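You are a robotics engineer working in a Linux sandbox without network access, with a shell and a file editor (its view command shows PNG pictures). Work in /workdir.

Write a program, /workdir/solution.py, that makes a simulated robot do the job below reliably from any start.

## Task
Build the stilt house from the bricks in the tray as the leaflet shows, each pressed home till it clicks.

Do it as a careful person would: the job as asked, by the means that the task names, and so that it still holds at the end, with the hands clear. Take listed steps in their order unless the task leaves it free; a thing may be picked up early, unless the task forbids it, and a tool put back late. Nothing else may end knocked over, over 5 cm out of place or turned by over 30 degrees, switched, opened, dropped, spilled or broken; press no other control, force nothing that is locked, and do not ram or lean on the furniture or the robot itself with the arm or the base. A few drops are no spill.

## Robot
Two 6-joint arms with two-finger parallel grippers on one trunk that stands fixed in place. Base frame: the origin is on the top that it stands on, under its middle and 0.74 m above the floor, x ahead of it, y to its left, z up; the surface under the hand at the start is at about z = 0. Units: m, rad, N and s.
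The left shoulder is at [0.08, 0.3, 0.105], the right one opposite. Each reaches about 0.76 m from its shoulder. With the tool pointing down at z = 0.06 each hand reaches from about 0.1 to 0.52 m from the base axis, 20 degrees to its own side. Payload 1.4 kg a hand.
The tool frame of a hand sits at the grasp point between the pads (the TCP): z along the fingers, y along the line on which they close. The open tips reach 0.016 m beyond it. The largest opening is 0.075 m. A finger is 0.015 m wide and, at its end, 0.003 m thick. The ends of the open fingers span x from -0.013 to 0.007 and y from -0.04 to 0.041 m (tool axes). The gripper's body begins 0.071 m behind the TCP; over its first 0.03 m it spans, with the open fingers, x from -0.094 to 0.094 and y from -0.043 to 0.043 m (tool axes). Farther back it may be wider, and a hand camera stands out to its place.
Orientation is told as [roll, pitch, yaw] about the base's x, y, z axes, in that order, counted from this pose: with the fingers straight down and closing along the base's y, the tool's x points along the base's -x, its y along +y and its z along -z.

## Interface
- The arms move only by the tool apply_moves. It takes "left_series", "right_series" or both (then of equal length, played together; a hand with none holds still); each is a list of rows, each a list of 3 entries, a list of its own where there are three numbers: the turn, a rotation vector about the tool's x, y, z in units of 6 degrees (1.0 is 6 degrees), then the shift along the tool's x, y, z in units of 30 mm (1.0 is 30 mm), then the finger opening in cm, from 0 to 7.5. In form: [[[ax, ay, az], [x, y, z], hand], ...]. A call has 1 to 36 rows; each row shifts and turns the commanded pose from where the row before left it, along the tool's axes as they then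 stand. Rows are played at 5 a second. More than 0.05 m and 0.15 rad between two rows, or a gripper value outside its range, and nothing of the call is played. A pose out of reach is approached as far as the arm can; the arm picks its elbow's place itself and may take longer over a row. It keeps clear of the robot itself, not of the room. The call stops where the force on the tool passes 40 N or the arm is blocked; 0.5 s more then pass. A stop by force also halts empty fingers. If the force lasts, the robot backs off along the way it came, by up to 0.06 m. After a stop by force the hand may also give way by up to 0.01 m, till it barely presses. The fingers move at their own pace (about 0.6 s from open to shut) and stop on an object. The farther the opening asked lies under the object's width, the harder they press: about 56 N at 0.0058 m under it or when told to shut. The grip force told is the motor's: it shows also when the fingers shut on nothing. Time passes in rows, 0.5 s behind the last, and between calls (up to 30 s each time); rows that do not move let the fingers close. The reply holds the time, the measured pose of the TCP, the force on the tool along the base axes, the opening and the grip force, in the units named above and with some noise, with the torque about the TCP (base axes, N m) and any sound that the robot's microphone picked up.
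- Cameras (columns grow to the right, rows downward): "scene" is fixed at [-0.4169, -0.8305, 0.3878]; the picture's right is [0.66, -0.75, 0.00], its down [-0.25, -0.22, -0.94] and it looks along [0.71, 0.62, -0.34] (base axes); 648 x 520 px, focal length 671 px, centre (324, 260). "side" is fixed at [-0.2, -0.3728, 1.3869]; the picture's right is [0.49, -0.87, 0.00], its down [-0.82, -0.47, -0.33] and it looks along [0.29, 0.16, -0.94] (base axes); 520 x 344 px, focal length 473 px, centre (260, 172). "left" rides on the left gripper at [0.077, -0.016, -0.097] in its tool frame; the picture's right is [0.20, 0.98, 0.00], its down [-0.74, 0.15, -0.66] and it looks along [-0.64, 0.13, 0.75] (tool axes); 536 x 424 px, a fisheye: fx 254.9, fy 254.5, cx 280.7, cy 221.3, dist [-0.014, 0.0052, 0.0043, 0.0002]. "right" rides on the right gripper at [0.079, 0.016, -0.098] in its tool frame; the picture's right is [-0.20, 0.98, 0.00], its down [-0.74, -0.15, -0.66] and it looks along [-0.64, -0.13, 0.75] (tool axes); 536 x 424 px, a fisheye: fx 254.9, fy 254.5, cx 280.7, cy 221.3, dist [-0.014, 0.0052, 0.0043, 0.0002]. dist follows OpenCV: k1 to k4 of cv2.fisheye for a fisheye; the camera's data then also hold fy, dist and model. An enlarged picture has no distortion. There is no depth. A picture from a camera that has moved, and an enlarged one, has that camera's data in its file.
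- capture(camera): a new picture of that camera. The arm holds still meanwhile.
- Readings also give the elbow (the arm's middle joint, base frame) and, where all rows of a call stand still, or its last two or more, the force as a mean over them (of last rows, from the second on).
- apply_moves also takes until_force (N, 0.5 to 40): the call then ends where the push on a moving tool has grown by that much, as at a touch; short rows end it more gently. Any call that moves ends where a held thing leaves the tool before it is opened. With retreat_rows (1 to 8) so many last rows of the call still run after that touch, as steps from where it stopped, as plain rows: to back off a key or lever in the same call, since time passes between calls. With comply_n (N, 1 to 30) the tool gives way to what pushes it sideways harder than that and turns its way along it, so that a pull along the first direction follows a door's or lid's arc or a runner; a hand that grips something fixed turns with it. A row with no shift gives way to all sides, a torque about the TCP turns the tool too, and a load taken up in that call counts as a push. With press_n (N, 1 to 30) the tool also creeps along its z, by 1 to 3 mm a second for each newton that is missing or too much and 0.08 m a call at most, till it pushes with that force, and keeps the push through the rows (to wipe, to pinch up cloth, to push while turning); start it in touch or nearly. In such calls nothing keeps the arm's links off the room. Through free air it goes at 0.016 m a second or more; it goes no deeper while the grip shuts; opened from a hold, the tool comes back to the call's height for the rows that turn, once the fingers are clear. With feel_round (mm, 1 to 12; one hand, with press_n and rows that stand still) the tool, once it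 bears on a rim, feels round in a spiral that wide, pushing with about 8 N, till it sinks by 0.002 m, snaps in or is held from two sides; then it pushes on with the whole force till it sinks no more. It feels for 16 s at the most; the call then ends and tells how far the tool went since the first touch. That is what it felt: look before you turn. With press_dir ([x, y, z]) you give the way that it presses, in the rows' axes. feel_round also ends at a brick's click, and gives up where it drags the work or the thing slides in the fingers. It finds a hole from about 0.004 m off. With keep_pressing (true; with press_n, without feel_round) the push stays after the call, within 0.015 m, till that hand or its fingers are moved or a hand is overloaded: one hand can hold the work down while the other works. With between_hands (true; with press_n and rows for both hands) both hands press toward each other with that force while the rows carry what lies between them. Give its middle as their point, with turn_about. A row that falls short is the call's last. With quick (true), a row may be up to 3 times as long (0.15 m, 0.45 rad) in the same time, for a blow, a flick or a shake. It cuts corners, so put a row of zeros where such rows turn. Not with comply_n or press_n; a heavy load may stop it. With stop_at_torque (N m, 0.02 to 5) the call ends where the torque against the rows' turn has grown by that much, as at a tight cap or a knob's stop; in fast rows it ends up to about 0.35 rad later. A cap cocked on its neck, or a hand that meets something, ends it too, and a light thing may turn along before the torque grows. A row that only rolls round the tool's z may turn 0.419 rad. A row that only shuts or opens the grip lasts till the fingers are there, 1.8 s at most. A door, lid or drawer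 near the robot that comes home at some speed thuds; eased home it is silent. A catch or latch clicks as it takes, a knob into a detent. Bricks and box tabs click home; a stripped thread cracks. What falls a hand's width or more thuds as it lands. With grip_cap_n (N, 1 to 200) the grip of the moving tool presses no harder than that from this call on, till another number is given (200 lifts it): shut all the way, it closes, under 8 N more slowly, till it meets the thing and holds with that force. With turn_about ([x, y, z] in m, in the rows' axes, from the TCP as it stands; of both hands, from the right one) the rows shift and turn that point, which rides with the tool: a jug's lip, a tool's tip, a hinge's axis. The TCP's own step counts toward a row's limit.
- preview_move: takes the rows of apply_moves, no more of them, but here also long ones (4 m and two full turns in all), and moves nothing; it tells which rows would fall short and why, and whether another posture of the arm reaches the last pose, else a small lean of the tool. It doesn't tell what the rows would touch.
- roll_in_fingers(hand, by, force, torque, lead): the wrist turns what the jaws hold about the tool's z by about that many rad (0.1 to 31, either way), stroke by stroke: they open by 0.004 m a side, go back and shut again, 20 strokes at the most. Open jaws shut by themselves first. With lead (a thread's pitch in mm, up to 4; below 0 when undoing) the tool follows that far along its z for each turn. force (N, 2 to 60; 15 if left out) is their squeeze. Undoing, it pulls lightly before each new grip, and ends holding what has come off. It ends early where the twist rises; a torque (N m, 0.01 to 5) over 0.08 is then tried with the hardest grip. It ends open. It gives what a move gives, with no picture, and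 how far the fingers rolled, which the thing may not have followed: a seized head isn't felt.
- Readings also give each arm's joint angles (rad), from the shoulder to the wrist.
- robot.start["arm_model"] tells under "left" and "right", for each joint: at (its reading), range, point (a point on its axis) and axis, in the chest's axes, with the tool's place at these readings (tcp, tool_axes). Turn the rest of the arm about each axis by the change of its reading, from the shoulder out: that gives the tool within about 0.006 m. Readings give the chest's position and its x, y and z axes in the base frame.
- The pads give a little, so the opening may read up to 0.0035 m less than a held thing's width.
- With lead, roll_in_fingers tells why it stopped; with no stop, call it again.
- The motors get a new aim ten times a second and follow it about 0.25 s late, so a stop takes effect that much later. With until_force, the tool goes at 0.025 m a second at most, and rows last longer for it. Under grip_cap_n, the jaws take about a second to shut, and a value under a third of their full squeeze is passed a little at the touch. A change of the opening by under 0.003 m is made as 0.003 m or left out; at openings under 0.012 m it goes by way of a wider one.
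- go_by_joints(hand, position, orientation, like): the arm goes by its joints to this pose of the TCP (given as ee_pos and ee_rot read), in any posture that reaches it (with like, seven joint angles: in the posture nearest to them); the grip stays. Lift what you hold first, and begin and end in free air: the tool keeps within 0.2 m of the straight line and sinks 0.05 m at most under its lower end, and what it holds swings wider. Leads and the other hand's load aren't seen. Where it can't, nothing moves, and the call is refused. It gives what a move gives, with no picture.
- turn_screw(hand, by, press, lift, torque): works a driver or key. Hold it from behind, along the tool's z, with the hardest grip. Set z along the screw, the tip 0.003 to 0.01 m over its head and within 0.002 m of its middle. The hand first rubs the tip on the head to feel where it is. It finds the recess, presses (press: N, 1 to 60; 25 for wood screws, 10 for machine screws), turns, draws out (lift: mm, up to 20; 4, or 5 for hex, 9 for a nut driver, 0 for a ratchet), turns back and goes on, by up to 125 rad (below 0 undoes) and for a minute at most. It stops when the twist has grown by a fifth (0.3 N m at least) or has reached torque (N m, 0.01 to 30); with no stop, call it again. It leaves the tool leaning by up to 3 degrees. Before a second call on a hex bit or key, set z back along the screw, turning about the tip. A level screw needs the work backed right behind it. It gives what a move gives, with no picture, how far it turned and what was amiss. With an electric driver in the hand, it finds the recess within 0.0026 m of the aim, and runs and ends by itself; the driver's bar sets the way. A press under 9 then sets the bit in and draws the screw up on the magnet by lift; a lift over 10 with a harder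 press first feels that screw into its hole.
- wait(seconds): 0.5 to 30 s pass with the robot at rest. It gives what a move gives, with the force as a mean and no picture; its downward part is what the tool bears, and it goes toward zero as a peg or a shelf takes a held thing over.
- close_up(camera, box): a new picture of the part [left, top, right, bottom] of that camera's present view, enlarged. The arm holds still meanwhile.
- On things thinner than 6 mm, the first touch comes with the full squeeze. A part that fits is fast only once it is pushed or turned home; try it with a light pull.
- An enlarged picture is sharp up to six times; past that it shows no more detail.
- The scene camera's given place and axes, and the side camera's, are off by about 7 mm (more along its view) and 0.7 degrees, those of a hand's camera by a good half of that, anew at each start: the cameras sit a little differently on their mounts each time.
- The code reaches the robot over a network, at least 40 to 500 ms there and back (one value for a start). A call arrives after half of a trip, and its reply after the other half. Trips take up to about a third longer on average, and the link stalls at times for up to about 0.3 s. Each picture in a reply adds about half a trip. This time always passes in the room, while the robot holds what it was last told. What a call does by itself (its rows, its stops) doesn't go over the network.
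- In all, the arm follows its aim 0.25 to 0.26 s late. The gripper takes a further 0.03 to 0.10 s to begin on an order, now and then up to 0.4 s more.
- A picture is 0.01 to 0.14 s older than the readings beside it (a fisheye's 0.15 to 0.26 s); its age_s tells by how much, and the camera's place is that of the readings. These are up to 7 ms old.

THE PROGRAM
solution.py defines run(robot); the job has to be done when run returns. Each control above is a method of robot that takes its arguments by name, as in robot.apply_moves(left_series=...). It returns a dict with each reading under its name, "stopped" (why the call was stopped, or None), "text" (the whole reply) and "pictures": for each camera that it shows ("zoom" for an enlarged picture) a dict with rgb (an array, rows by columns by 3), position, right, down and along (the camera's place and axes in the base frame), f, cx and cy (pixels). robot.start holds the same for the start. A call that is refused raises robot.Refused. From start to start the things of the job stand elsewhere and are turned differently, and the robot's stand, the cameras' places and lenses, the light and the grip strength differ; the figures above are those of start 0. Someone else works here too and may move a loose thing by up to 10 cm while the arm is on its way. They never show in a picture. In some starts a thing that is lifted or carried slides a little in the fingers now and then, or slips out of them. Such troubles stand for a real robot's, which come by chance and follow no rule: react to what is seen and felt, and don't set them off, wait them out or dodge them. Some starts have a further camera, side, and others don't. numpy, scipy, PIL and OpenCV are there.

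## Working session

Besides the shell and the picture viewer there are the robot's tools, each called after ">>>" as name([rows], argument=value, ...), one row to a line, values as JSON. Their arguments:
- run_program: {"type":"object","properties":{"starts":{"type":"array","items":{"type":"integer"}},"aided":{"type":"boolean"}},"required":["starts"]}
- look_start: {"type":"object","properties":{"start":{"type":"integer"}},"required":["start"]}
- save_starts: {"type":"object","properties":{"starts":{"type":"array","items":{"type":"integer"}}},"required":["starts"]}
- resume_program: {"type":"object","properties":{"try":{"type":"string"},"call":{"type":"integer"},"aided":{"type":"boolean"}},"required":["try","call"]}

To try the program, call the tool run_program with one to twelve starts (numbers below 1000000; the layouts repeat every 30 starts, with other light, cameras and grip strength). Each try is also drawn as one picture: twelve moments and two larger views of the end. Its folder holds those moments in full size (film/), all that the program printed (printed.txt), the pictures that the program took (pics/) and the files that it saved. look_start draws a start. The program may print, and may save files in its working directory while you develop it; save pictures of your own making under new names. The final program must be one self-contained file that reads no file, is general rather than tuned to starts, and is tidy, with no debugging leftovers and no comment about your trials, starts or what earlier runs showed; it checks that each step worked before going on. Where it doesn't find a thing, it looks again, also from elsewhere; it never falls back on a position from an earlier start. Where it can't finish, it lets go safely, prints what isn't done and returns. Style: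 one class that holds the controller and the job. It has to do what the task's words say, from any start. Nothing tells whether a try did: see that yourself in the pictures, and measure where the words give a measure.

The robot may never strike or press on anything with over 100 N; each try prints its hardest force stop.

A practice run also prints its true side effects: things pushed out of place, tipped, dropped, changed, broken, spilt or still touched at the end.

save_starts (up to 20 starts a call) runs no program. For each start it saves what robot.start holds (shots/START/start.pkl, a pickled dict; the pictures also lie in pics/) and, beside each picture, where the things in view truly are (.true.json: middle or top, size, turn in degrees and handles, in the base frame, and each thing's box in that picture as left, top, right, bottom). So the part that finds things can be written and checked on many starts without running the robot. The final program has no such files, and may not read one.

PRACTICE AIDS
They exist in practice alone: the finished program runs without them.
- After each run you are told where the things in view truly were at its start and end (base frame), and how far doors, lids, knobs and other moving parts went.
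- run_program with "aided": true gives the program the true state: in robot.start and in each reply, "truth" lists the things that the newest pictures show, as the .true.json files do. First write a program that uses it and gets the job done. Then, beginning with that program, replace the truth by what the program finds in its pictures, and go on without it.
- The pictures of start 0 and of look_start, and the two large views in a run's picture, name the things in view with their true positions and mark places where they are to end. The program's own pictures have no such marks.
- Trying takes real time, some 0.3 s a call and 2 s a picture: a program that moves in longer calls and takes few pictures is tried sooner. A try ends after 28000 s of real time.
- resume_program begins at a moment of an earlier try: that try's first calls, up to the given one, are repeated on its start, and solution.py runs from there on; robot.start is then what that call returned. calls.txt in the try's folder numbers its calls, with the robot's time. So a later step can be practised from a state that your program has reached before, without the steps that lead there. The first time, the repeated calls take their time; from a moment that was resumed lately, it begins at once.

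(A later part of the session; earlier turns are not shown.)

```bash
cd /workdir && ls && wc -l geo.py arm.py body.py see.py plan.py job.py build.py
```

```text
__pycache__
arm.py
body.py
build.py
clicks.py
dbg.py
dev.py
devlog.py
devrun.py
ed.py
ev.sh
exp2.py
exp3.py
exp4.py
exp5.py
final.py
final_032.py
geo.py
heard.py
hybrid.py
job.py
kin.py
lay.py
lg.sh
lib0.py
lv.py
mm.py
ms.sh
o1.txt
o2.txt
off.py
old19
old31
p1.txt
p2.txt
pics
plan.py
prev2.pkl
q.py
q2.py
q3.py
q4.py
rec.py
replay.py
runs
see.py
sh.py
shots
solution.py
start0
t1.py
t10.py
t11.py
t12.py
t13.py
t14.py
t15.py
t16.py
t17.py
t18.py
t19.py
t2.py
t20.py
t21.py
t22.py
t23.py
t24.py
t25.py
t26.py
t27.py
t28.py
t29.py
t3.py
t30.out
t30.py
t31.py
t32.py
t33.py
t34.py
t35.py
t36.py
t37.py
t38.py
t39.py
t4.py
t40.py
t41.py
t42.py
t43.py
t44.py
t45.py
t46.py
t47.py
t48.py
t49.py
t5.py
t50.py
t51.py
t52.py
t53.py
t6.py
t7.py
t8.py
t9.py
tools_sheet.py
v
vis.py
x1.py
   603 geo.py
   113 arm.py
   220 body.py
   121 see.py
   288 plan.py
   650 job.py
    35 build.py
  2030 total
```

```bash
cd /workdir && cat job.py
```

```text
from plan import *

# Poses for looking round: bearing from the arm's foot (toward the middle), distance, height and outward lean.
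SURVEY = [(-55, 0.2, 0.15, 0), (0, 0.2, 0.15, 0), (55, 0.2, 0.15, 0), (42, 0.3, 0.18, 15), (0, 0.3, 0.18, 15), (-45, 0.3, 0.18, 15)]
FAR_SURVEY = [(bearing, 0.42, 0.2, 38) for bearing in (-60, -30, 0, 30)] + [(85, 0.18, 0.16, 0), (-95, 0.2, 0.16, 0)]
# Views of the base plate for learning an arm's errors: distance, roll, outward lean and sideward lean.
LESSONS = [(0.23, 0, 0, 0), (0.22, 70, 0, 0), (0.25, 20, 25, 15), (0.22, -70, 0, 0), (0.2, -15, -8, -12)]
# A turn of three joints that leaves the fingertips nearly where they are.
SWING = np.array([0.022, 0, 0, 0, 0.04, 0.045])
DROP = 0.018
MOST_AIM = np.repeat((0.03, 0.006), 3)
ON_HOUSE = (0.004, 0.004, 0.03, 0.01, 0.01, 0.003)
TILTED = (0.04, 0.04, 0.03, 0.01, 0.01, 0.006)
ON_FLOOR = (0.002, 0.002, 0.1, 0.02, 0.02, 0.002)


class Builder(Planner):
    # ------------------------------------------------------------ getting about

    def polar(self, arm, degrees, distance, height, lean):
        turn = rz(arm.side * np.radians(degrees))
        return joints_for(arm, pose(turn @ ry(-np.radians(lean)) @ DOWN, foot(arm.side) + turn @ (distance, 0, height)))

    def routes(self, arm, goal):
        """Postures by which to go from here to a goal, the simplest first."""
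        def raised(q, rise):
            return [self.above(arm, true_tool(arm.side, q, arm.errors), rise)] if rise else []

        ends, near = (arm.q, goal), self.polar(arm, 0, 0.19, 0.17, 5)
        for rise, draw_in in ((0, 0), (0.025, 0), (0.05, 0), (0.08, 0), (0, 1), (0.04, 1), (0.12, 0), (0.08, 1)):
            a, b = (raised(q, rise) + [np.r_[q[0], near[1:5], q[5]]] * draw_in for q in ends)
            yield a + b[::-1]
        for i in range(400):
            a, b = (raised(q, 0.03 * (i % 2)) for q in ends)
            via = self.random.uniform(np.minimum(*ends), np.maximum(*ends)) + self.random.normal(0, 0.15 + i / 1500, 6)
            if joint_room(via) > 0.03:
                yield a + [via] + b

    def travel(self, arm, goal):
        """Go to a posture through free air, over or round what stands in the way."""
        solids = self.things() + [(CLUTTER, EYE)]
        need = min(0.009, self.room(arm, arm.q, solids), self.room(arm, goal, solids)) - 0.0015
        for route in self.routes(arm, goal):
            ways = list(map(sweep, [arm.q] + route, route + [goal]))
            if all(self.room(arm, q, solids) > need for way in [route] + ways for q in way):
                return self.follow(arm, ways, hold=1)
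        raise RuntimeError("there is no free way")

    def column(self, arm, T, aside=(0, 0, 0)):
        """Postures from T up to where the hand can travel; they give way to one side as they rise."""
        solids, way = self.things() + [(CLUTTER, EYE)], []
        for rise in np.arange(0, 0.17, 0.005):
            way.append(self.above(arm, shift(*np.multiply(aside, min(2.5, rise / DROP))) @ T, rise))
            if rise > DROP and self.room(arm, way[-1], solids) > 0.009:
                break
        return np.array(way)

    def rise(self, arm, aside=(0, 0, 0)):
        self.follow(arm, [self.column(arm, self.tool(arm), aside)], pace=0.5, hold=1)

    def park(self, arm):
        goal = self.polar(arm, *SURVEY[0])
        if np.abs(goal - arm.q).max() > 0.2:
            self.travel(arm, goal)

    def use(self, arm):
        """Get the other arm out of this one's way."""
        self.park(self.left if arm is self.right else self.right)

    def viewpoint(self, arm, point, distance, roll=0, lean=0, sideward=0):
        """A posture from which the camera sees a point clear of the fingers, as near to the asked one as can be."""
        solids = self.things() + [(CLUTTER, EYE)]
        for away in distance + np.arange(0, 0.25, 0.04):
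            for more in sorted(range(-24, 46, 6), key=abs):
                R = rz(bearing(arm, point)) @ ry(-np.radians(lean + more)) @ rx(np.radians(sideward)) @ rz(np.radians(roll)) @ DOWN
                q = self.posture(arm, pose(R, point - R @ (away * np.array([-0.29, 0, 0.957]) + arm.mount[:3, 3])))
                if q is not None and self.room(arm, q, solids, 0.03) > 0.02:
                    return q
        raise RuntimeError("a place can't be seen")

    def way_down(self, arm, T):
        """How to come down to T with nothing brushed and every joint kept running: a sideward start and a swing."""
        goal, solids, ways = self.above(arm, T, 0), self.things(), []
        upward = np.clip((self.above(arm, T, DROP) - goal) / 0.01, -1, 1)
        for turn in heading(self.base) + np.arange(8) * np.pi / 4:
            aside = 0.005 * rz(turn)[:, 0]
            beside = self.room(arm, self.above(arm, shift(*aside) @ T, 0.003), solids, 0.004)
            for sign in (1, -1):
                run = self.above(arm, shift(*aside) @ T, DROP) + sign * SWING - goal
                rooms = [self.room(arm, goal + part * run, solids, 0.004) for part in (1, 0.7, 0.4, 0.2)] + [beside]
                running = np.minimum(np.abs(run) / 0.025, 1) + 1.5 * np.minimum(0, np.sign(run) * upward)
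                ways.append(NS(aside=aside, run=run, merit=running.sum() + 1000 * sum(rooms) + 3000 * min(0, *rooms)))
        return max(ways, key=lambda way: way.merit)

    def descend(self, arm, T, down, deeper=0):
        """Come down to T, and straight on, in one even move in which friction holds each joint back by a known amount."""
        goal, lifted = self.above(arm, T, 0), self.above(arm, self.tool(arm), 0.004)
        if self.tool(arm)[2, 3] > T[2, 3]:
            lifted = arm.q
        back = np.vstack([line(arm.side, arm.q, lifted), line(arm.side, lifted, goal + down.run)])
        rest = np.linspace(goal, self.above(arm, T, -deeper), 3 + int(deeper / 0.008))[1:]
        self.follow(arm, [back], 0.6, 1, [goal + part * down.run for part in (0.95, 0.62, 0.3, 0.06)] + list(rest))

    def rehearse(self, arm, T, down):
        """Come down to a pose in free air till the arm's friction is known well enough to hit it."""
        for _ in range(3):
            self.descend(arm, T, down)
            off = gap(T, self.tool(arm))
            log('   rehearse', off * 1e3)
            if norm(off[3:]) < 0.009:
                self.learn_lag(arm)
            if norm(off[3:]) < 0.002 and norm(off[:3]) < 0.015:
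                return

    def push(self, arm, T, point, force):
        """Hold the tool at T while it pushes down through a point in the room."""
        q = self.above(arm, T, 0)
        lead = force * leverage(arm.side, q, apply(inverse(T), point)) * GIVE
        arm.lean = arm.lag.mean(0) + np.clip(lead / 0.02, -1, 1) * np.ptp(arm.lag, axis=0) / 2
        with suppress(RuntimeError):
            self.play(arm, [*np.linspace(arm.command, q + lead + arm.lean, 4)[1:], q + lead + arm.lean])
        log('   push', force, self.reply.get('heard'), self.reply[arm.name + '_ft_force'], self.reply[arm.name + '_torque'], 'tilt', gap(T, self.tool(arm)) * 1e3)
        return self.reply[arm.name + "_ft_force"][2]

    # ------------------------------------------------------------ getting ready

    def tour(self, arm, stops):
        """Go to each of these poses for looking round that can be reached."""
        self.use(arm)
        arm.opening = 0
        for stop in stops:
            with suppress(RuntimeError):
                self.travel(arm, self.polar(arm, *stop))
                yield

    def sight_base(self, arm):
        """Find the bare base plate from here: the view and the fit."""
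        wide = self.snapshot(arm)
        for _, rough in green_patches(wide)[:2]:
            view = self.look(arm, rough[:3, 3], 0.115) or wide
            for outline, guess in green_patches(view)[:1]:
                guess = fit_outline(view, SHAPES["green"], outline, guess)
                fit = self.fit(view, self.built[:1], guess, [0.04] * 3 + [0.01] * 3, 0.005, depths=(-0.03, -0.015, 0, 0.015, 0.03))
                log('   sight %.2f' % fit.score, (fit.T[:3, 3] * 1e3).round(), gap(guess, fit.T) * 1e3)
                overlay('sight', fit)
                if fit.score > 0.38:
                    return view, fit
        raise RuntimeError("the base plate can't be seen")

    def learn_arm(self, arm, point):
        """Learn an arm's errors from views of the base plate, which lies near a point."""
        base, arm.opening, arm.sightings = self.base, 0.075, []
        for lesson in LESSONS if arm is self.right else LESSONS[::2]:
            with suppress(RuntimeError):
                self.travel(arm, self.viewpoint(arm, point, *lesson))
                view, fit = self.sight_base(arm)
                if base is None or arm is self.right and norm((fit.T - base)[:2, 3]) > 0.025:
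                    base, arm.sightings = pose(rz(heading(fit.T)), (*fit.T[:2, 3], TRAY)), []
                T = min(alike(SHAPES["green"], fit.T), key=lambda T: norm(gap(base, T)[:3]))
                arm.sightings.append((view.q, inverse(view.camera) @ T))
                base = self.calibrate(arm, base, 0.05 if arm is self.right else 1e-4)
                point = base[:3, 3]
        log('errors', arm.name, len(arm.sightings), (arm.errors * 1e3).round(1), point * 1e3)
        if arm is self.right:
            self.base = base

    def find_house(self, arm):
        """Look for the house from above, round where it was."""
        self.use(arm)
        for distance, roll, turned in ((0.24, 0, 45), (0.3, 50, 45), (0.34, -50, 180)):
            with suppress(RuntimeError):
                self.travel(arm, self.viewpoint(arm, self.base[:3, 3], distance, roll))
                view, held = self.snapshot(arm), self.carried(arm)
                green = [on_level(view, outline, 0.01)[:, :2] for outline in blobs(greens(view, held + [(LEAFLET, self.tray)]), 100)]
                green = [points for points in green if norm(points.mean(0) - self.base[:2, 3]) < 0.18]
                middle = cv2.minAreaRect(np.vstack(green).astype(np.float32))[0] if green else self.base[:2, 3]
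                view = self.look(arm, (*middle, 0.02), 0.14) or view
                turns = np.radians(np.arange(-turned, turned, 3))
                fit = self.fit(view, self.built, pose(rz(heading(self.base)), (*middle, TRAY)), ON_HOUSE, 0.03, turns, held)
                fit = self.best_row(view, self.built, fit, ON_HOUSE, held)
                log('   house %.2f' % fit.score, gap(self.base, fit.T) * 1e3)
                overlay('house', fit)
                if fit.score > 0.35:
                    self.base = levelled(fit.T)
                    return
        raise RuntimeError("the house can't be found")

    def look_round(self, arms, stops):
        for arm in arms:
            for _ in self.tour(arm, stops):
                self.scan(arm)
        log('parts', [(p.kind, *(p.T[:2, 3] * 1e3).round().astype(int).tolist(), round(float(p.score), 2), round(float(p.T[2, 2]))) for p in self.parts])

    def get_ready(self):
        pictures = []
        for arm in self.arms:
            self.resync(arm)
        for arm in self.arms[::-1]:
            self.use(arm)
            for stop in SURVEY:
                self.travel(arm, self.polar(arm, *stop))
                if self.find_mount(arm) > 0.5:
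                    break
            pictures += [(arm, self.snapshot(arm).picture) for _ in self.tour(arm, SURVEY)]
        seen = [guess[:3, 3] for picture in pictures for _, guess in green_patches(self.view_of(*picture))[:1]]
        for point in sorted(seen, key=lambda p: sum(min(norm(p - other), 0.05) for other in seen)):
            if len(self.right.sightings) < 3:
                self.learn_arm(self.right, point)
        if self.base is None:
            raise RuntimeError("the base plate can't be found")
        self.tray = find_tray([self.view_of(*picture) for picture in pictures], self.base[:3, 3])
        for _ in range(3):
            point = self.base[:3, 3]
            self.use(self.left)
            self.learn_arm(self.left, point)
            self.find_house(self.right)
            if norm(self.base[:3, 3] - point) < 0.008:
                break
        self.tray = find_tray([self.view_of(*picture) for picture in pictures], self.base[:3, 3])
        log('tray', self.tray[:2, 3] * 1e3, np.degrees(heading(self.tray)))
        self.look_round(self.arms[::-1], SURVEY)
        self.choose_front()

    # ------------------------------------------------------------ taking and setting down

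    def locate(self, arm, part, reach):
        """Find a loose part exactly from close by."""
        rest = pose(part.T[:3, :3], (0, 0, part.T[2, 3] - lowest(part.shape, part.T)))
        guess, others = part.T @ inverse(rest), self.house() + self.loose(part)
        view = self.look(arm, apply(part.T, part.shape.centre), norm(part.shape.half) + reach + 0.018)
        fit = view and self.fit_rest(view, part.shape, rest, guess, ON_FLOOR, reach, np.radians((-5, 0, 5)), others)
        side = fit and self.best_side(view, part.shape, fit, others)
        turned = side is not fit
        if fit and reach > 0.012 and upright(rest):
            fit = self.best_row(view, [(part.shape, rest)], fit, ON_FLOOR, others)
        if turned and side.score > max(0.35, fit.score):
            part.T = side.T @ side.rest
            raise RuntimeError(f"the {part.kind} part lies the other way round")
        if not fit or fit.score < 0.25:
            self.forget(part)
            raise RuntimeError(f"the {part.kind} part isn't where it was")
        log('   locate %.2f' % fit.score, gap(guess, fit.T) * 1e3)
        overlay('locate', fit)
        part.T = levelled(fit.T @ rest) if upright(part.T) else fit.T @ rest

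    def take(self, plan):
        arm, part, grip = plan.arm, plan.part, plan.grip
        self.use(arm)
        arm.opening = plan.opening
        self.travel(arm, self.column(arm, part.T @ grip.T)[-1])
        self.scan(arm, 0.3)
        if not any(other is part for other in self.parts):
            raise RuntimeError(f"the {part.kind} part has gone")
        self.locate(arm, part, 0.014)
        how = self.way_to_take(arm, part, grip)
        if not how:
            raise RuntimeError(f"the {part.kind} part can't be taken that way")
        arm.opening = how.opening
        self.follow(arm, [line(arm.side, arm.q, self.above(arm, part.T @ grip.T, 0.025))], pace=0.6, hold=1)
        self.locate(arm, part, 0.01)
        T = part.T @ grip.T
        clear = apply(part.T, part.shape.corners)[:, 2].max() + 0.003 - apply(T, (0, 0, TIP))[2]
        over = shift(z=clear) @ T
        down = self.way_down(arm, over)
        self.rehearse(arm, over, down)
        for _ in range(3 if grip.on_studs else 1):
            off = self.reach_down(arm, over, down, clear)
            with suppress(RuntimeError):
                self.grip(arm, 0)
            log('   width %.1f of %.1f' % (arm.width * 1e3, grip.width * 1e3), self.reply[arm.name + '_grasp_force'])
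< truncated lines 271-358 >
...T)[2:] * 1e3
        if fit.score > 0.27:
            self.base = fit.T
        return fit

    def measure(self, arm, place, reach=0.004, anew=False):
        """The turn and shift by which the held part is off its place; anew also finds how it sits in the fingers."""
        held = arm.held
        self.check_grip(arm)
        centre = (apply(self.base @ place, (0, 0, 0)) + apply(self.tool(arm) @ held.T, held.shape.centre)) / 2
        radius = max(0.06, norm(held.shape.half) + 0.025)
        view = self.look(arm, centre, radius + 0.008)
        if anew:
            self.check_held(arm, view)
        house = self.fit_house(view, centre, radius, reach, [(held.shape, view.tool @ held.T)])
        overlay('measure', house)
        if house.score <= 0.27:
            raise RuntimeError("the house isn't where it was")
        off = gap(self.base @ place, view.tool @ held.T)
        log('   measure %.2f' % house.score, 'off', off * 1e3, 'level %.1f' % (self.level(held.shape, place, off) * 1e3), 'F%.0f' % self.reply[arm.name + '_ft_force'][2], 'house', house.moved)
        return off

    def studs_under(self, shape, place):
        """The feet of the studs that a part at its place sits on, in its frame."""
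        studs = np.vstack([apply(inverse(place) @ T, np.c_[s.studs, np.full(len(s.studs), s.height)]) for s, T in self.built])
        return studs[(np.abs(studs) < (*shape.half, 0.001)).all(1)]

    def level(self, shape, place, off):
        """How high a part that is off its place by so much is over the tops of its studs."""
        return apply(nudge(off), self.studs_under(shape, place))[:, 2].min() - STUD_HEIGHT

    def press(self, arm, T, point, studs, sunk=lambda: True):
        """Push through a point with growing force till a part on so many studs clicks or isn't sunk over them.

        With enough force for these studs the hand also bears to each side in turn, which levels the part.
        """
        pushes = [(force, turn) for force in FORCES for turn in ((0, 1, 5, 3, 7) if force > 6 + 2 * studs else (0,))]
        for force, turn in pushes:
            aside = shift(*0.0045 * (turn > 0) * rz(heading(self.base) + turn * np.pi / 4)[:, 0]) @ T
            felt = self.push(arm, aside, point, force)
            if self.clicked() or turn == 0 and (felt > HARDEST or force > 2 * studs and not sunk()):
                break
        for force in [force] * (turn > 0) + [0]:
            self.push(arm, T, point, force)

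    def press_held(self, arm, place, level):
        """Press the held part in from this level; tells whether it is home, and whether it has sunk at all."""
        base, held = self.base, arm.held
        studs, levels, low = self.studs_under(held.shape, place), [1.0], max(-0.0008, level - 0.001)

        def sunk():
            levels.append(self.level(held.shape, place, self.measure(arm, place)))
            return levels[-1] < low

        self.press(arm, base @ place @ shift(z=0.001) @ inverse(held.T), apply(base @ place, studs.mean(0)), len(studs), sunk)
        self.base = base
        home = self.clicked() or levels[-1] < -0.003 and self.measure(arm, place, anew=True)[5] < 0.002
        return home, min(levels) < low

    def glance(self, arm, shape, place):
        """Find the house anew round a part's place; gives the view."""
        centre, radius = apply(self.base @ place, shape.centre), max(0.06, norm(shape.half) + 0.025)
        view = self.look(arm, centre, radius + 0.015)
        if not view:
            raise RuntimeError("the house is out of view")
        house = self.fit_house(view, centre, radius, 0.007)
        log('   glance %.2f' % house.score, house.moved)
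        return view

    def press_with_tips(self, arm, shape, place, skip=0):
        """Press a part of the house with the fingertips, through what is built on it; skip passes over the best ways."""
        studs = self.studs_under(shape, place)
        for way in list(islice(self.ways_to_press(arm, shape, place, apply(place, studs.mean(0))), skip + 1))[-1:]:
            log('   tips', way.point * 1e3, way.opening, way.cost)
            self.grip(arm, way.opening)
            self.travel(arm, self.column(arm, self.base @ way.T)[-1])
            self.glance(arm, shape, place)
            over = shift(z=0.004) @ self.base @ way.T
            self.descend(arm, over, self.way_down(arm, over), 0.004)
            self.listen()
            self.press(arm, self.base @ way.T, apply(self.base, way.point), len(studs))
            self.rise(arm)

    def loosened(self):
        """How many built parts the clicks and pops leave unaccounted for."""
        return len(self.built) - 1 - self.clicks

    def make_fast(self, skip=0):
        """Press the built parts once more, the newest first, till a click has been heard for each."""
        for shape, place in self.built[:0:-1]:
            if self.loosened() > self.unheard:
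                with suppress(RuntimeError, self.robot.Refused):
                    self.get_clear(self.right)
                    self.use(self.right)
                    self.press_with_tips(self.right, shape, place, skip)
        self.base, self.unheard = levelled(self.base), max(0, self.loosened())
        self.loosened() and log('FAST', self.loosened())

    def inspect(self, arm, shape, place):
        """How high a part that has been let go stands over its place; it is far if it isn't there."""
        view = self.glance(arm, shape, place)
        fit = self.fit(view, [(shape, EYE)], self.base @ place, (0.01, 0.01, 0.005, 0.001, 0.001, 0.003), 0.004, others=self.house()[:-1])
        log('   inspect %.2f' % fit.score, gap(self.base @ place, fit.T) * 1e3)
        overlay('inspect', fit)
        return gap(self.base @ place, fit.T)[5] if fit.score > 0.3 else 1.0

    def tool_for(self, way, height, aim=np.zeros(6)):
        """The tool's pose with the held part at a height over its place."""
        return self.base @ way.place @ shift(z=height) @ nudge(aim) @ inverse(way.arm.held.T)

    def seat(self, way, down):
        """Set the held part lightly on its studs, anew till it sinks over them, and push it in; tells whether it is home.

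        Each landing shows how the aim has to be mended. The first is made beside the place: resting
        on the studs, the part shows how far it is from the camera, which a picture tells least well.
        """
        arm, held, place = way.arm, way.arm.held, way.place
        soft, span = leverage(arm.side, arm.q, (0, 0, TIP)) ** 2 @ GIVE, norm(held.shape.studs).max()
        aim, off, odd = np.zeros(6), np.ones(6), 0
        for tries in range(12):
            beside = np.r_[0, 0, 0, down.aside @ (self.base @ place)[:3, :3]] * (tries == 0)
            self.descend(arm, self.tool_for(way, 0.005, aim + beside), down, 0.0006 + (4 + odd) * soft)
            landed = gap(self.base @ place, self.tool(arm) @ held.T) - beside
            before, off = off, self.measure(arm, place)
            level, miss = self.level(held.shape, place, off), norm(off[3:5]) + abs(off[2]) * span
            aim = np.clip(aim - max(0.4, 0.9 - 0.2 * tries) * landed * (0, 0, 1, 1, 1, 0), -MOST_AIM, MOST_AIM)
            if self.clicked() or tries and (level < -0.00055 and miss < 0.0018 or level < 0.0012 and miss < 0.0006):
                home, sunk = self.press_held(arm, place, level)
                if home or sunk:
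                    return home
            elif abs(level) > 0.0042 or odd > 2:
                break
            elif tries and level > 0.0006 or norm((off - before)[3:5]) < 0.00015:
                odd += 1
                if self.caught(way):
                    return True
            else:
                step = -(0.5 if tries else 1) * level / (self.tool(arm)[2, :3] @ held.ray)
                held.T, held.farther, odd = shift(*held.ray * step) @ held.T, held.farther + step, 0
        return False

    def caught(self, way):
        """Lift the held part a little. If the house comes along, the part is over its studs: lower it again and press it in."""
        arm, base, start = way.arm, self.base, self.tool(way.arm)
        self.follow(arm, [line(arm.side, arm.q, self.above(arm, start, 0.014))], pace=0.2, hold=1)
        with suppress(RuntimeError):
            self.measure(arm, way.place, 0.012)
            if norm(((self.base - base) @ way.place)[:3, 3]) < 0.006:
                return False
        self.base = base
        self.check_grip(arm)
        log('   caught')
        self.follow(arm, [line(arm.side, arm.q, self.above(arm, start, 0))], pace=0.2, hold=1)
        slid = self.measure(arm, way.place, 0.008) - gap(base @ way.place, start @ arm.held.T)
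        if norm(slid[3:5]) > 0.0005 or slid[5] > 0.0007:
            return False
        studs = self.studs_under(way.shape, way.place)
        self.press(arm, shift(z=-0.002) @ start, apply(base @ way.place, studs.mean(0)), len(studs))
        return True

    def insert(self, way):
        arm, held = way.arm, way.arm.held
        down = self.way_down(arm, self.tool_for(way, 0.005))
        self.travel(arm, self.column(arm, self.tool_for(way, 0.005), down.aside)[-1])
        self.listen()
        for _ in range(4):
            self.measure(arm, way.place, 0.012, anew=True)
            hands = [self.hand_at(arm, self.tool_for(way, 0), width) for width in (held.width, way.opening)]
            if clearance(np.vstack(hands), self.house()) < -0.0008:
                raise RuntimeError(f"the {held.kind} part sits badly in the fingers")
            self.rehearse(arm, self.tool_for(way, 0.009), down)
            self.measure(arm, way.place)
            with suppress(RuntimeError):
                if self.seat(way, down):
                    return
            if self.clicked() or self.caught(way):
                return
            self.rise(arm, down.aside)
        raise RuntimeError(f"the {held.kind} part doesn't go in")

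    def set_in(self, way):
        """Build the held part in; if it stands high or no click is heard, press it with the fingertips."""
        arm, kind, clicks = way.arm, way.arm.held.kind, self.clicks
        self.insert(way)
        self.built.append((way.shape, way.place))
        self.let_go(arm, way.opening)
        height = self.inspect(arm, way.shape, way.place)
        for skip in range(3):
            if height < 0.005 and (height > 0.0015 or self.clicks <= clicks and not skip):
                self.press_with_tips(arm, way.shape, way.place, skip)
                height = self.inspect(arm, way.shape, way.place)
        self.base = levelled(self.base)
        log('SET', kind, self.clicks - clicks, '%.1f' % (height * 1e3))
        if self.clicks <= clicks and height > 0.0015:
            self.built.pop()
            raise RuntimeError(f"the {kind} part hasn't stayed in its place")

    def put_away(self, arm):
        """Set the held part, if there is one, down at a free spot."""
        held = arm.held
        if not held:
            return
        held.part.T = self.tool(arm) @ held.T
        grip = NS(T=inverse(held.T), width=held.width, on_studs=False)
        rest = centred(held.shape, settled(held.shape, held.part.T))
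        plan = cheapest(self.moves(held.part, [NS(arm=arm, grip=grip, rest=rest, opening=0, cost=0)]))
        if not plan:
            raise RuntimeError("there is no room to set a part down")
        self.set_down(plan)

    def get_clear(self, arm):
        """Get the hand up from where a step has failed."""
        if not self.holds(arm):
            arm.held = None
        if self.room(arm, arm.q, self.things() + [(CLUTTER, EYE)]) < 0.006:
            self.rise(arm)

    def recover(self, arm):
        """After a failed step: get the hand clear and empty, and see how things stand where it was."""
        point = self.tool(arm)[:3, 3] * (1, 1, 0)
        self.get_clear(arm)
        self.resync(arm)
        self.find_house(self.right)
        if not self.built[1:]:
            self.choose_front()
        self.use(arm)
        self.put_away(arm)
        arm.opening = 0
        for roll in (0, 60):
            self.travel(arm, self.viewpoint(arm, point, 0.2, roll))
            self.scan(arm)

    def add(self, kind, place):
        """Try, again and again, to get one part into its place; tells whether it is there."""
        searches, arm, failed = [SURVEY, FAR_SURVEY, SURVEY + FAR_SURVEY], self.right, False
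        self.tried, self.doubt, count = [], 0, len(self.built)
        for _ in range(14):
            try:
                if failed or arm.held:
                    failed = False
                    self.recover(arm)
                if len(self.built) > count:
                    break
                plan = self.plan_step(kind, place) or len(searches) < 3 and self.plan_clearing(kind, place)
                log('PLAN', kind, plan and (plan.part.kind, plan.arm.name, 'direct' if plan.way else plan.spot[:2, 3] * 1e3, plan.part.T[:2, 3] * 1e3, round(plan.cost, 1), 'lean %.0f' % np.degrees(np.arccos(-plan.grip.T[2, 2]))))
                if plan:
                    arm = plan.arm
                    self.tried.append((arm.name, plan.part.T[:3, 3]))
                    self.take(plan)
                    if plan.way:
                        self.set_in(plan.way)
                    else:
                        self.set_down(plan)
                elif searches:
                    self.tried = []
                    if searches[0] is not FAR_SURVEY:
                        self.parts = []
                    self.look_round(self.arms[::-1], searches.pop(0))
                else:
                    break
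            except (RuntimeError, self.robot.Refused) as trouble:
                log('TROUBLE', trouble, self.reply['stopped'], self.reply.get('heard'))
                failed, self.doubt = True, self.doubt + 0.5
        return len(self.built) > count

    def finish(self):
        """Leave both hands empty and clear of the work."""
        for arm in self.arms:
            for step in [self.get_clear, self.put_away] * 2 + [self.get_clear, self.park]:
                with suppress(RuntimeError, self.robot.Refused):
                    step(arm)

    def build(self):
        try:
            self.get_ready()
        except (RuntimeError, self.robot.Refused) as trouble:
            print("The house isn't begun:", trouble)
            return self.finish()
        self.go_on()

    def go_on(self):
        for kind, place in HOUSE[len(self.built) - 1:]:
            log('STEP', len(self.built), self)
            if not self.add(kind, place):
                break
            self.make_fast()
        self.unheard = 0
        self.make_fast(1)
        self.finish()
        left_over = [kind for kind, _ in HOUSE[len(self.built) - 1:]]
        print("Not built in: " + ", ".join(left_over) if left_over else "All parts are in their places.")
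        if self.unheard:
            print(f"Clicks not heard: {self.unheard}, though the built parts were pressed once more.")
```

```bash
cd /workdir && sed -n 268,360p job.py
```

```text
            with suppress(RuntimeError):
                self.grip(arm, 0)
            log('   width %.1f of %.1f' % (arm.width * 1e3, grip.width * 1e3), self.reply[arm.name + '_grasp_force'])
            wider = arm.width + 0.001 - grip.width
            if abs(wider) < 0.003:
                taken = nudge(off * (0, 1, 0, 1, 0, 1)) @ inverse(grip.T)
                arm.held = NS(part=part, kind=part.kind, shape=part.shape, T=taken, taken=taken, width=grip.width, farther=0)
                self.forget(part)
                return self.rise(arm)
            self.grip(arm, how.opening)
            clear -= 0.0014 * np.sign(wider)
        raise RuntimeError(f"the {part.kind} part isn't between the fingers")

    def reach_down(self, arm, over, down, depth):
        """Bring the open fingers down to a depth under a pose; tells by how much they fall short of it."""
        deeper = depth
        for _ in range(3):
            self.descend(arm, over, down, deeper)
            off = gap(self.tool(arm), shift(z=-depth) @ over)
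            log('   at grip', off * 1e3)
            if abs(off[5]) > 0.006:
                raise RuntimeError("the fingers don't get down round a part")
            if abs(off[5]) < 0.0014 and abs(off[3]) < 0.0025:
                break
            deeper += 0.7 * off[5]
        return off

    def holds(self, arm):
        return bool(arm.held and abs(arm.width + 0.001 - arm.held.width) < 0.003)

    def check_grip(self, arm):
        if not self.holds(arm):
            raise RuntimeError(f"the {arm.held.kind} part has slipped out")

    def carried(self, arm):
        return [(arm.held.shape, self.tool(arm) @ arm.held.T)] if arm.held else []

    def check_held(self, arm, view):
        """Find how the held part sits in the fingers."""
        held = arm.held
        self.check_grip(arm)
        roll = 0.03 if held.shape.window else 0.004
        pieces, spread = [(held.shape, held.taken)], (roll, 0.1, 0.01, 0.01, 0.002, 0.01)
        fit = self.fit(view, pieces, view.tool, spread, 0.008, others=self.house())
        if held.shape.height == PLATE:
            fit = self.best_row(view, pieces, fit, spread, self.house())
        if fit.score < 0.2:
            raise RuntimeError(f"the {held.kind} part can't be seen in the fingers")
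        slid = gap(view.tool, fit.T)
        if abs(slid[1]) * np.ptp(apply(held.taken, held.shape.corners)[:, 0]) < 0.002:
            fit.T = refine([(fit.patch, fit.edges)], fit.T, view.tool, (roll / 2, 0.001, 0.003, 0.01, 0.002, 0.01), (2, 2)).T
        held.T = inverse(view.tool) @ fit.T @ held.taken
        held.ray = apply(held.T, held.shape.centre) - arm.mount[:3, 3]
        held.T = shift(*held.ray * held.farther) @ held.T
        log('   held %.2f' % fit.score, np.r_[slid[:3], gap(view.tool, fit.T)[3:]] * 1e3)
        overlay('held', fit)

    def let_go(self, arm, opening):
        """Open the fingers and draw them up; if something stops them, they first rise with the least gap."""
        width, arm.held = arm.held.width, None
        self.grip(arm, opening)
        if arm.width < opening - 0.0015:
            log('   wedged', arm.width)
            self.grip(arm, width + 0.0004)
            self.follow(arm, [line(arm.side, arm.q, self.above(arm, self.tool(arm), 0.005))], pace=0.2, hold=1)
            self.grip(arm, opening)
        self.rise(arm)

    def set_down(self, plan):
        arm, held = plan.arm, plan.arm.held
        self.travel(arm, self.column(arm, plan.spot @ inverse(held.T))[-1])
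        with suppress(RuntimeError):
            self.check_held(arm, self.look(arm, apply(self.tool(arm) @ held.T, held.shape.centre), 0.07))
        self.check_grip(arm)
        T = shift(z=0.003) @ plan.spot @ inverse(held.T)
        self.descend(arm, T, self.way_down(arm, T), 0.005)
        held.part.T = settled(held.shape, plan.spot)
        self.parts.append(held.part)
        self.let_go(arm, plan.release)

    # ------------------------------------------------------------ building

    def fit_house(self, view, centre, radius, reach, others=()):
        """Find the house round a point of it: standing as it did, or else tilted, or else shifted and turned."""
        level, fit = levelled(self.base), NS(score=-1)
        for below, guess, spread, wide, turns in ((0, level, ON_HOUSE, reach, (0,)), (0.38, self.base, TILTED, reach, (0,)),
                                                  (0.33, level, ON_HOUSE, 0.025, np.radians(np.arange(-12, 13, 3)))):
            if fit.score < below:
                other = self.fit(view, self.built, guess, spread, wide, turns, others, centre, radius)
                fit = other if other.score > 1.12 * fit.score else fit
        fit.moved = gap(self.base, fit.T)[2:] * 1e3
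        if fit.score > 0.27:
            self.base = fit.T
```

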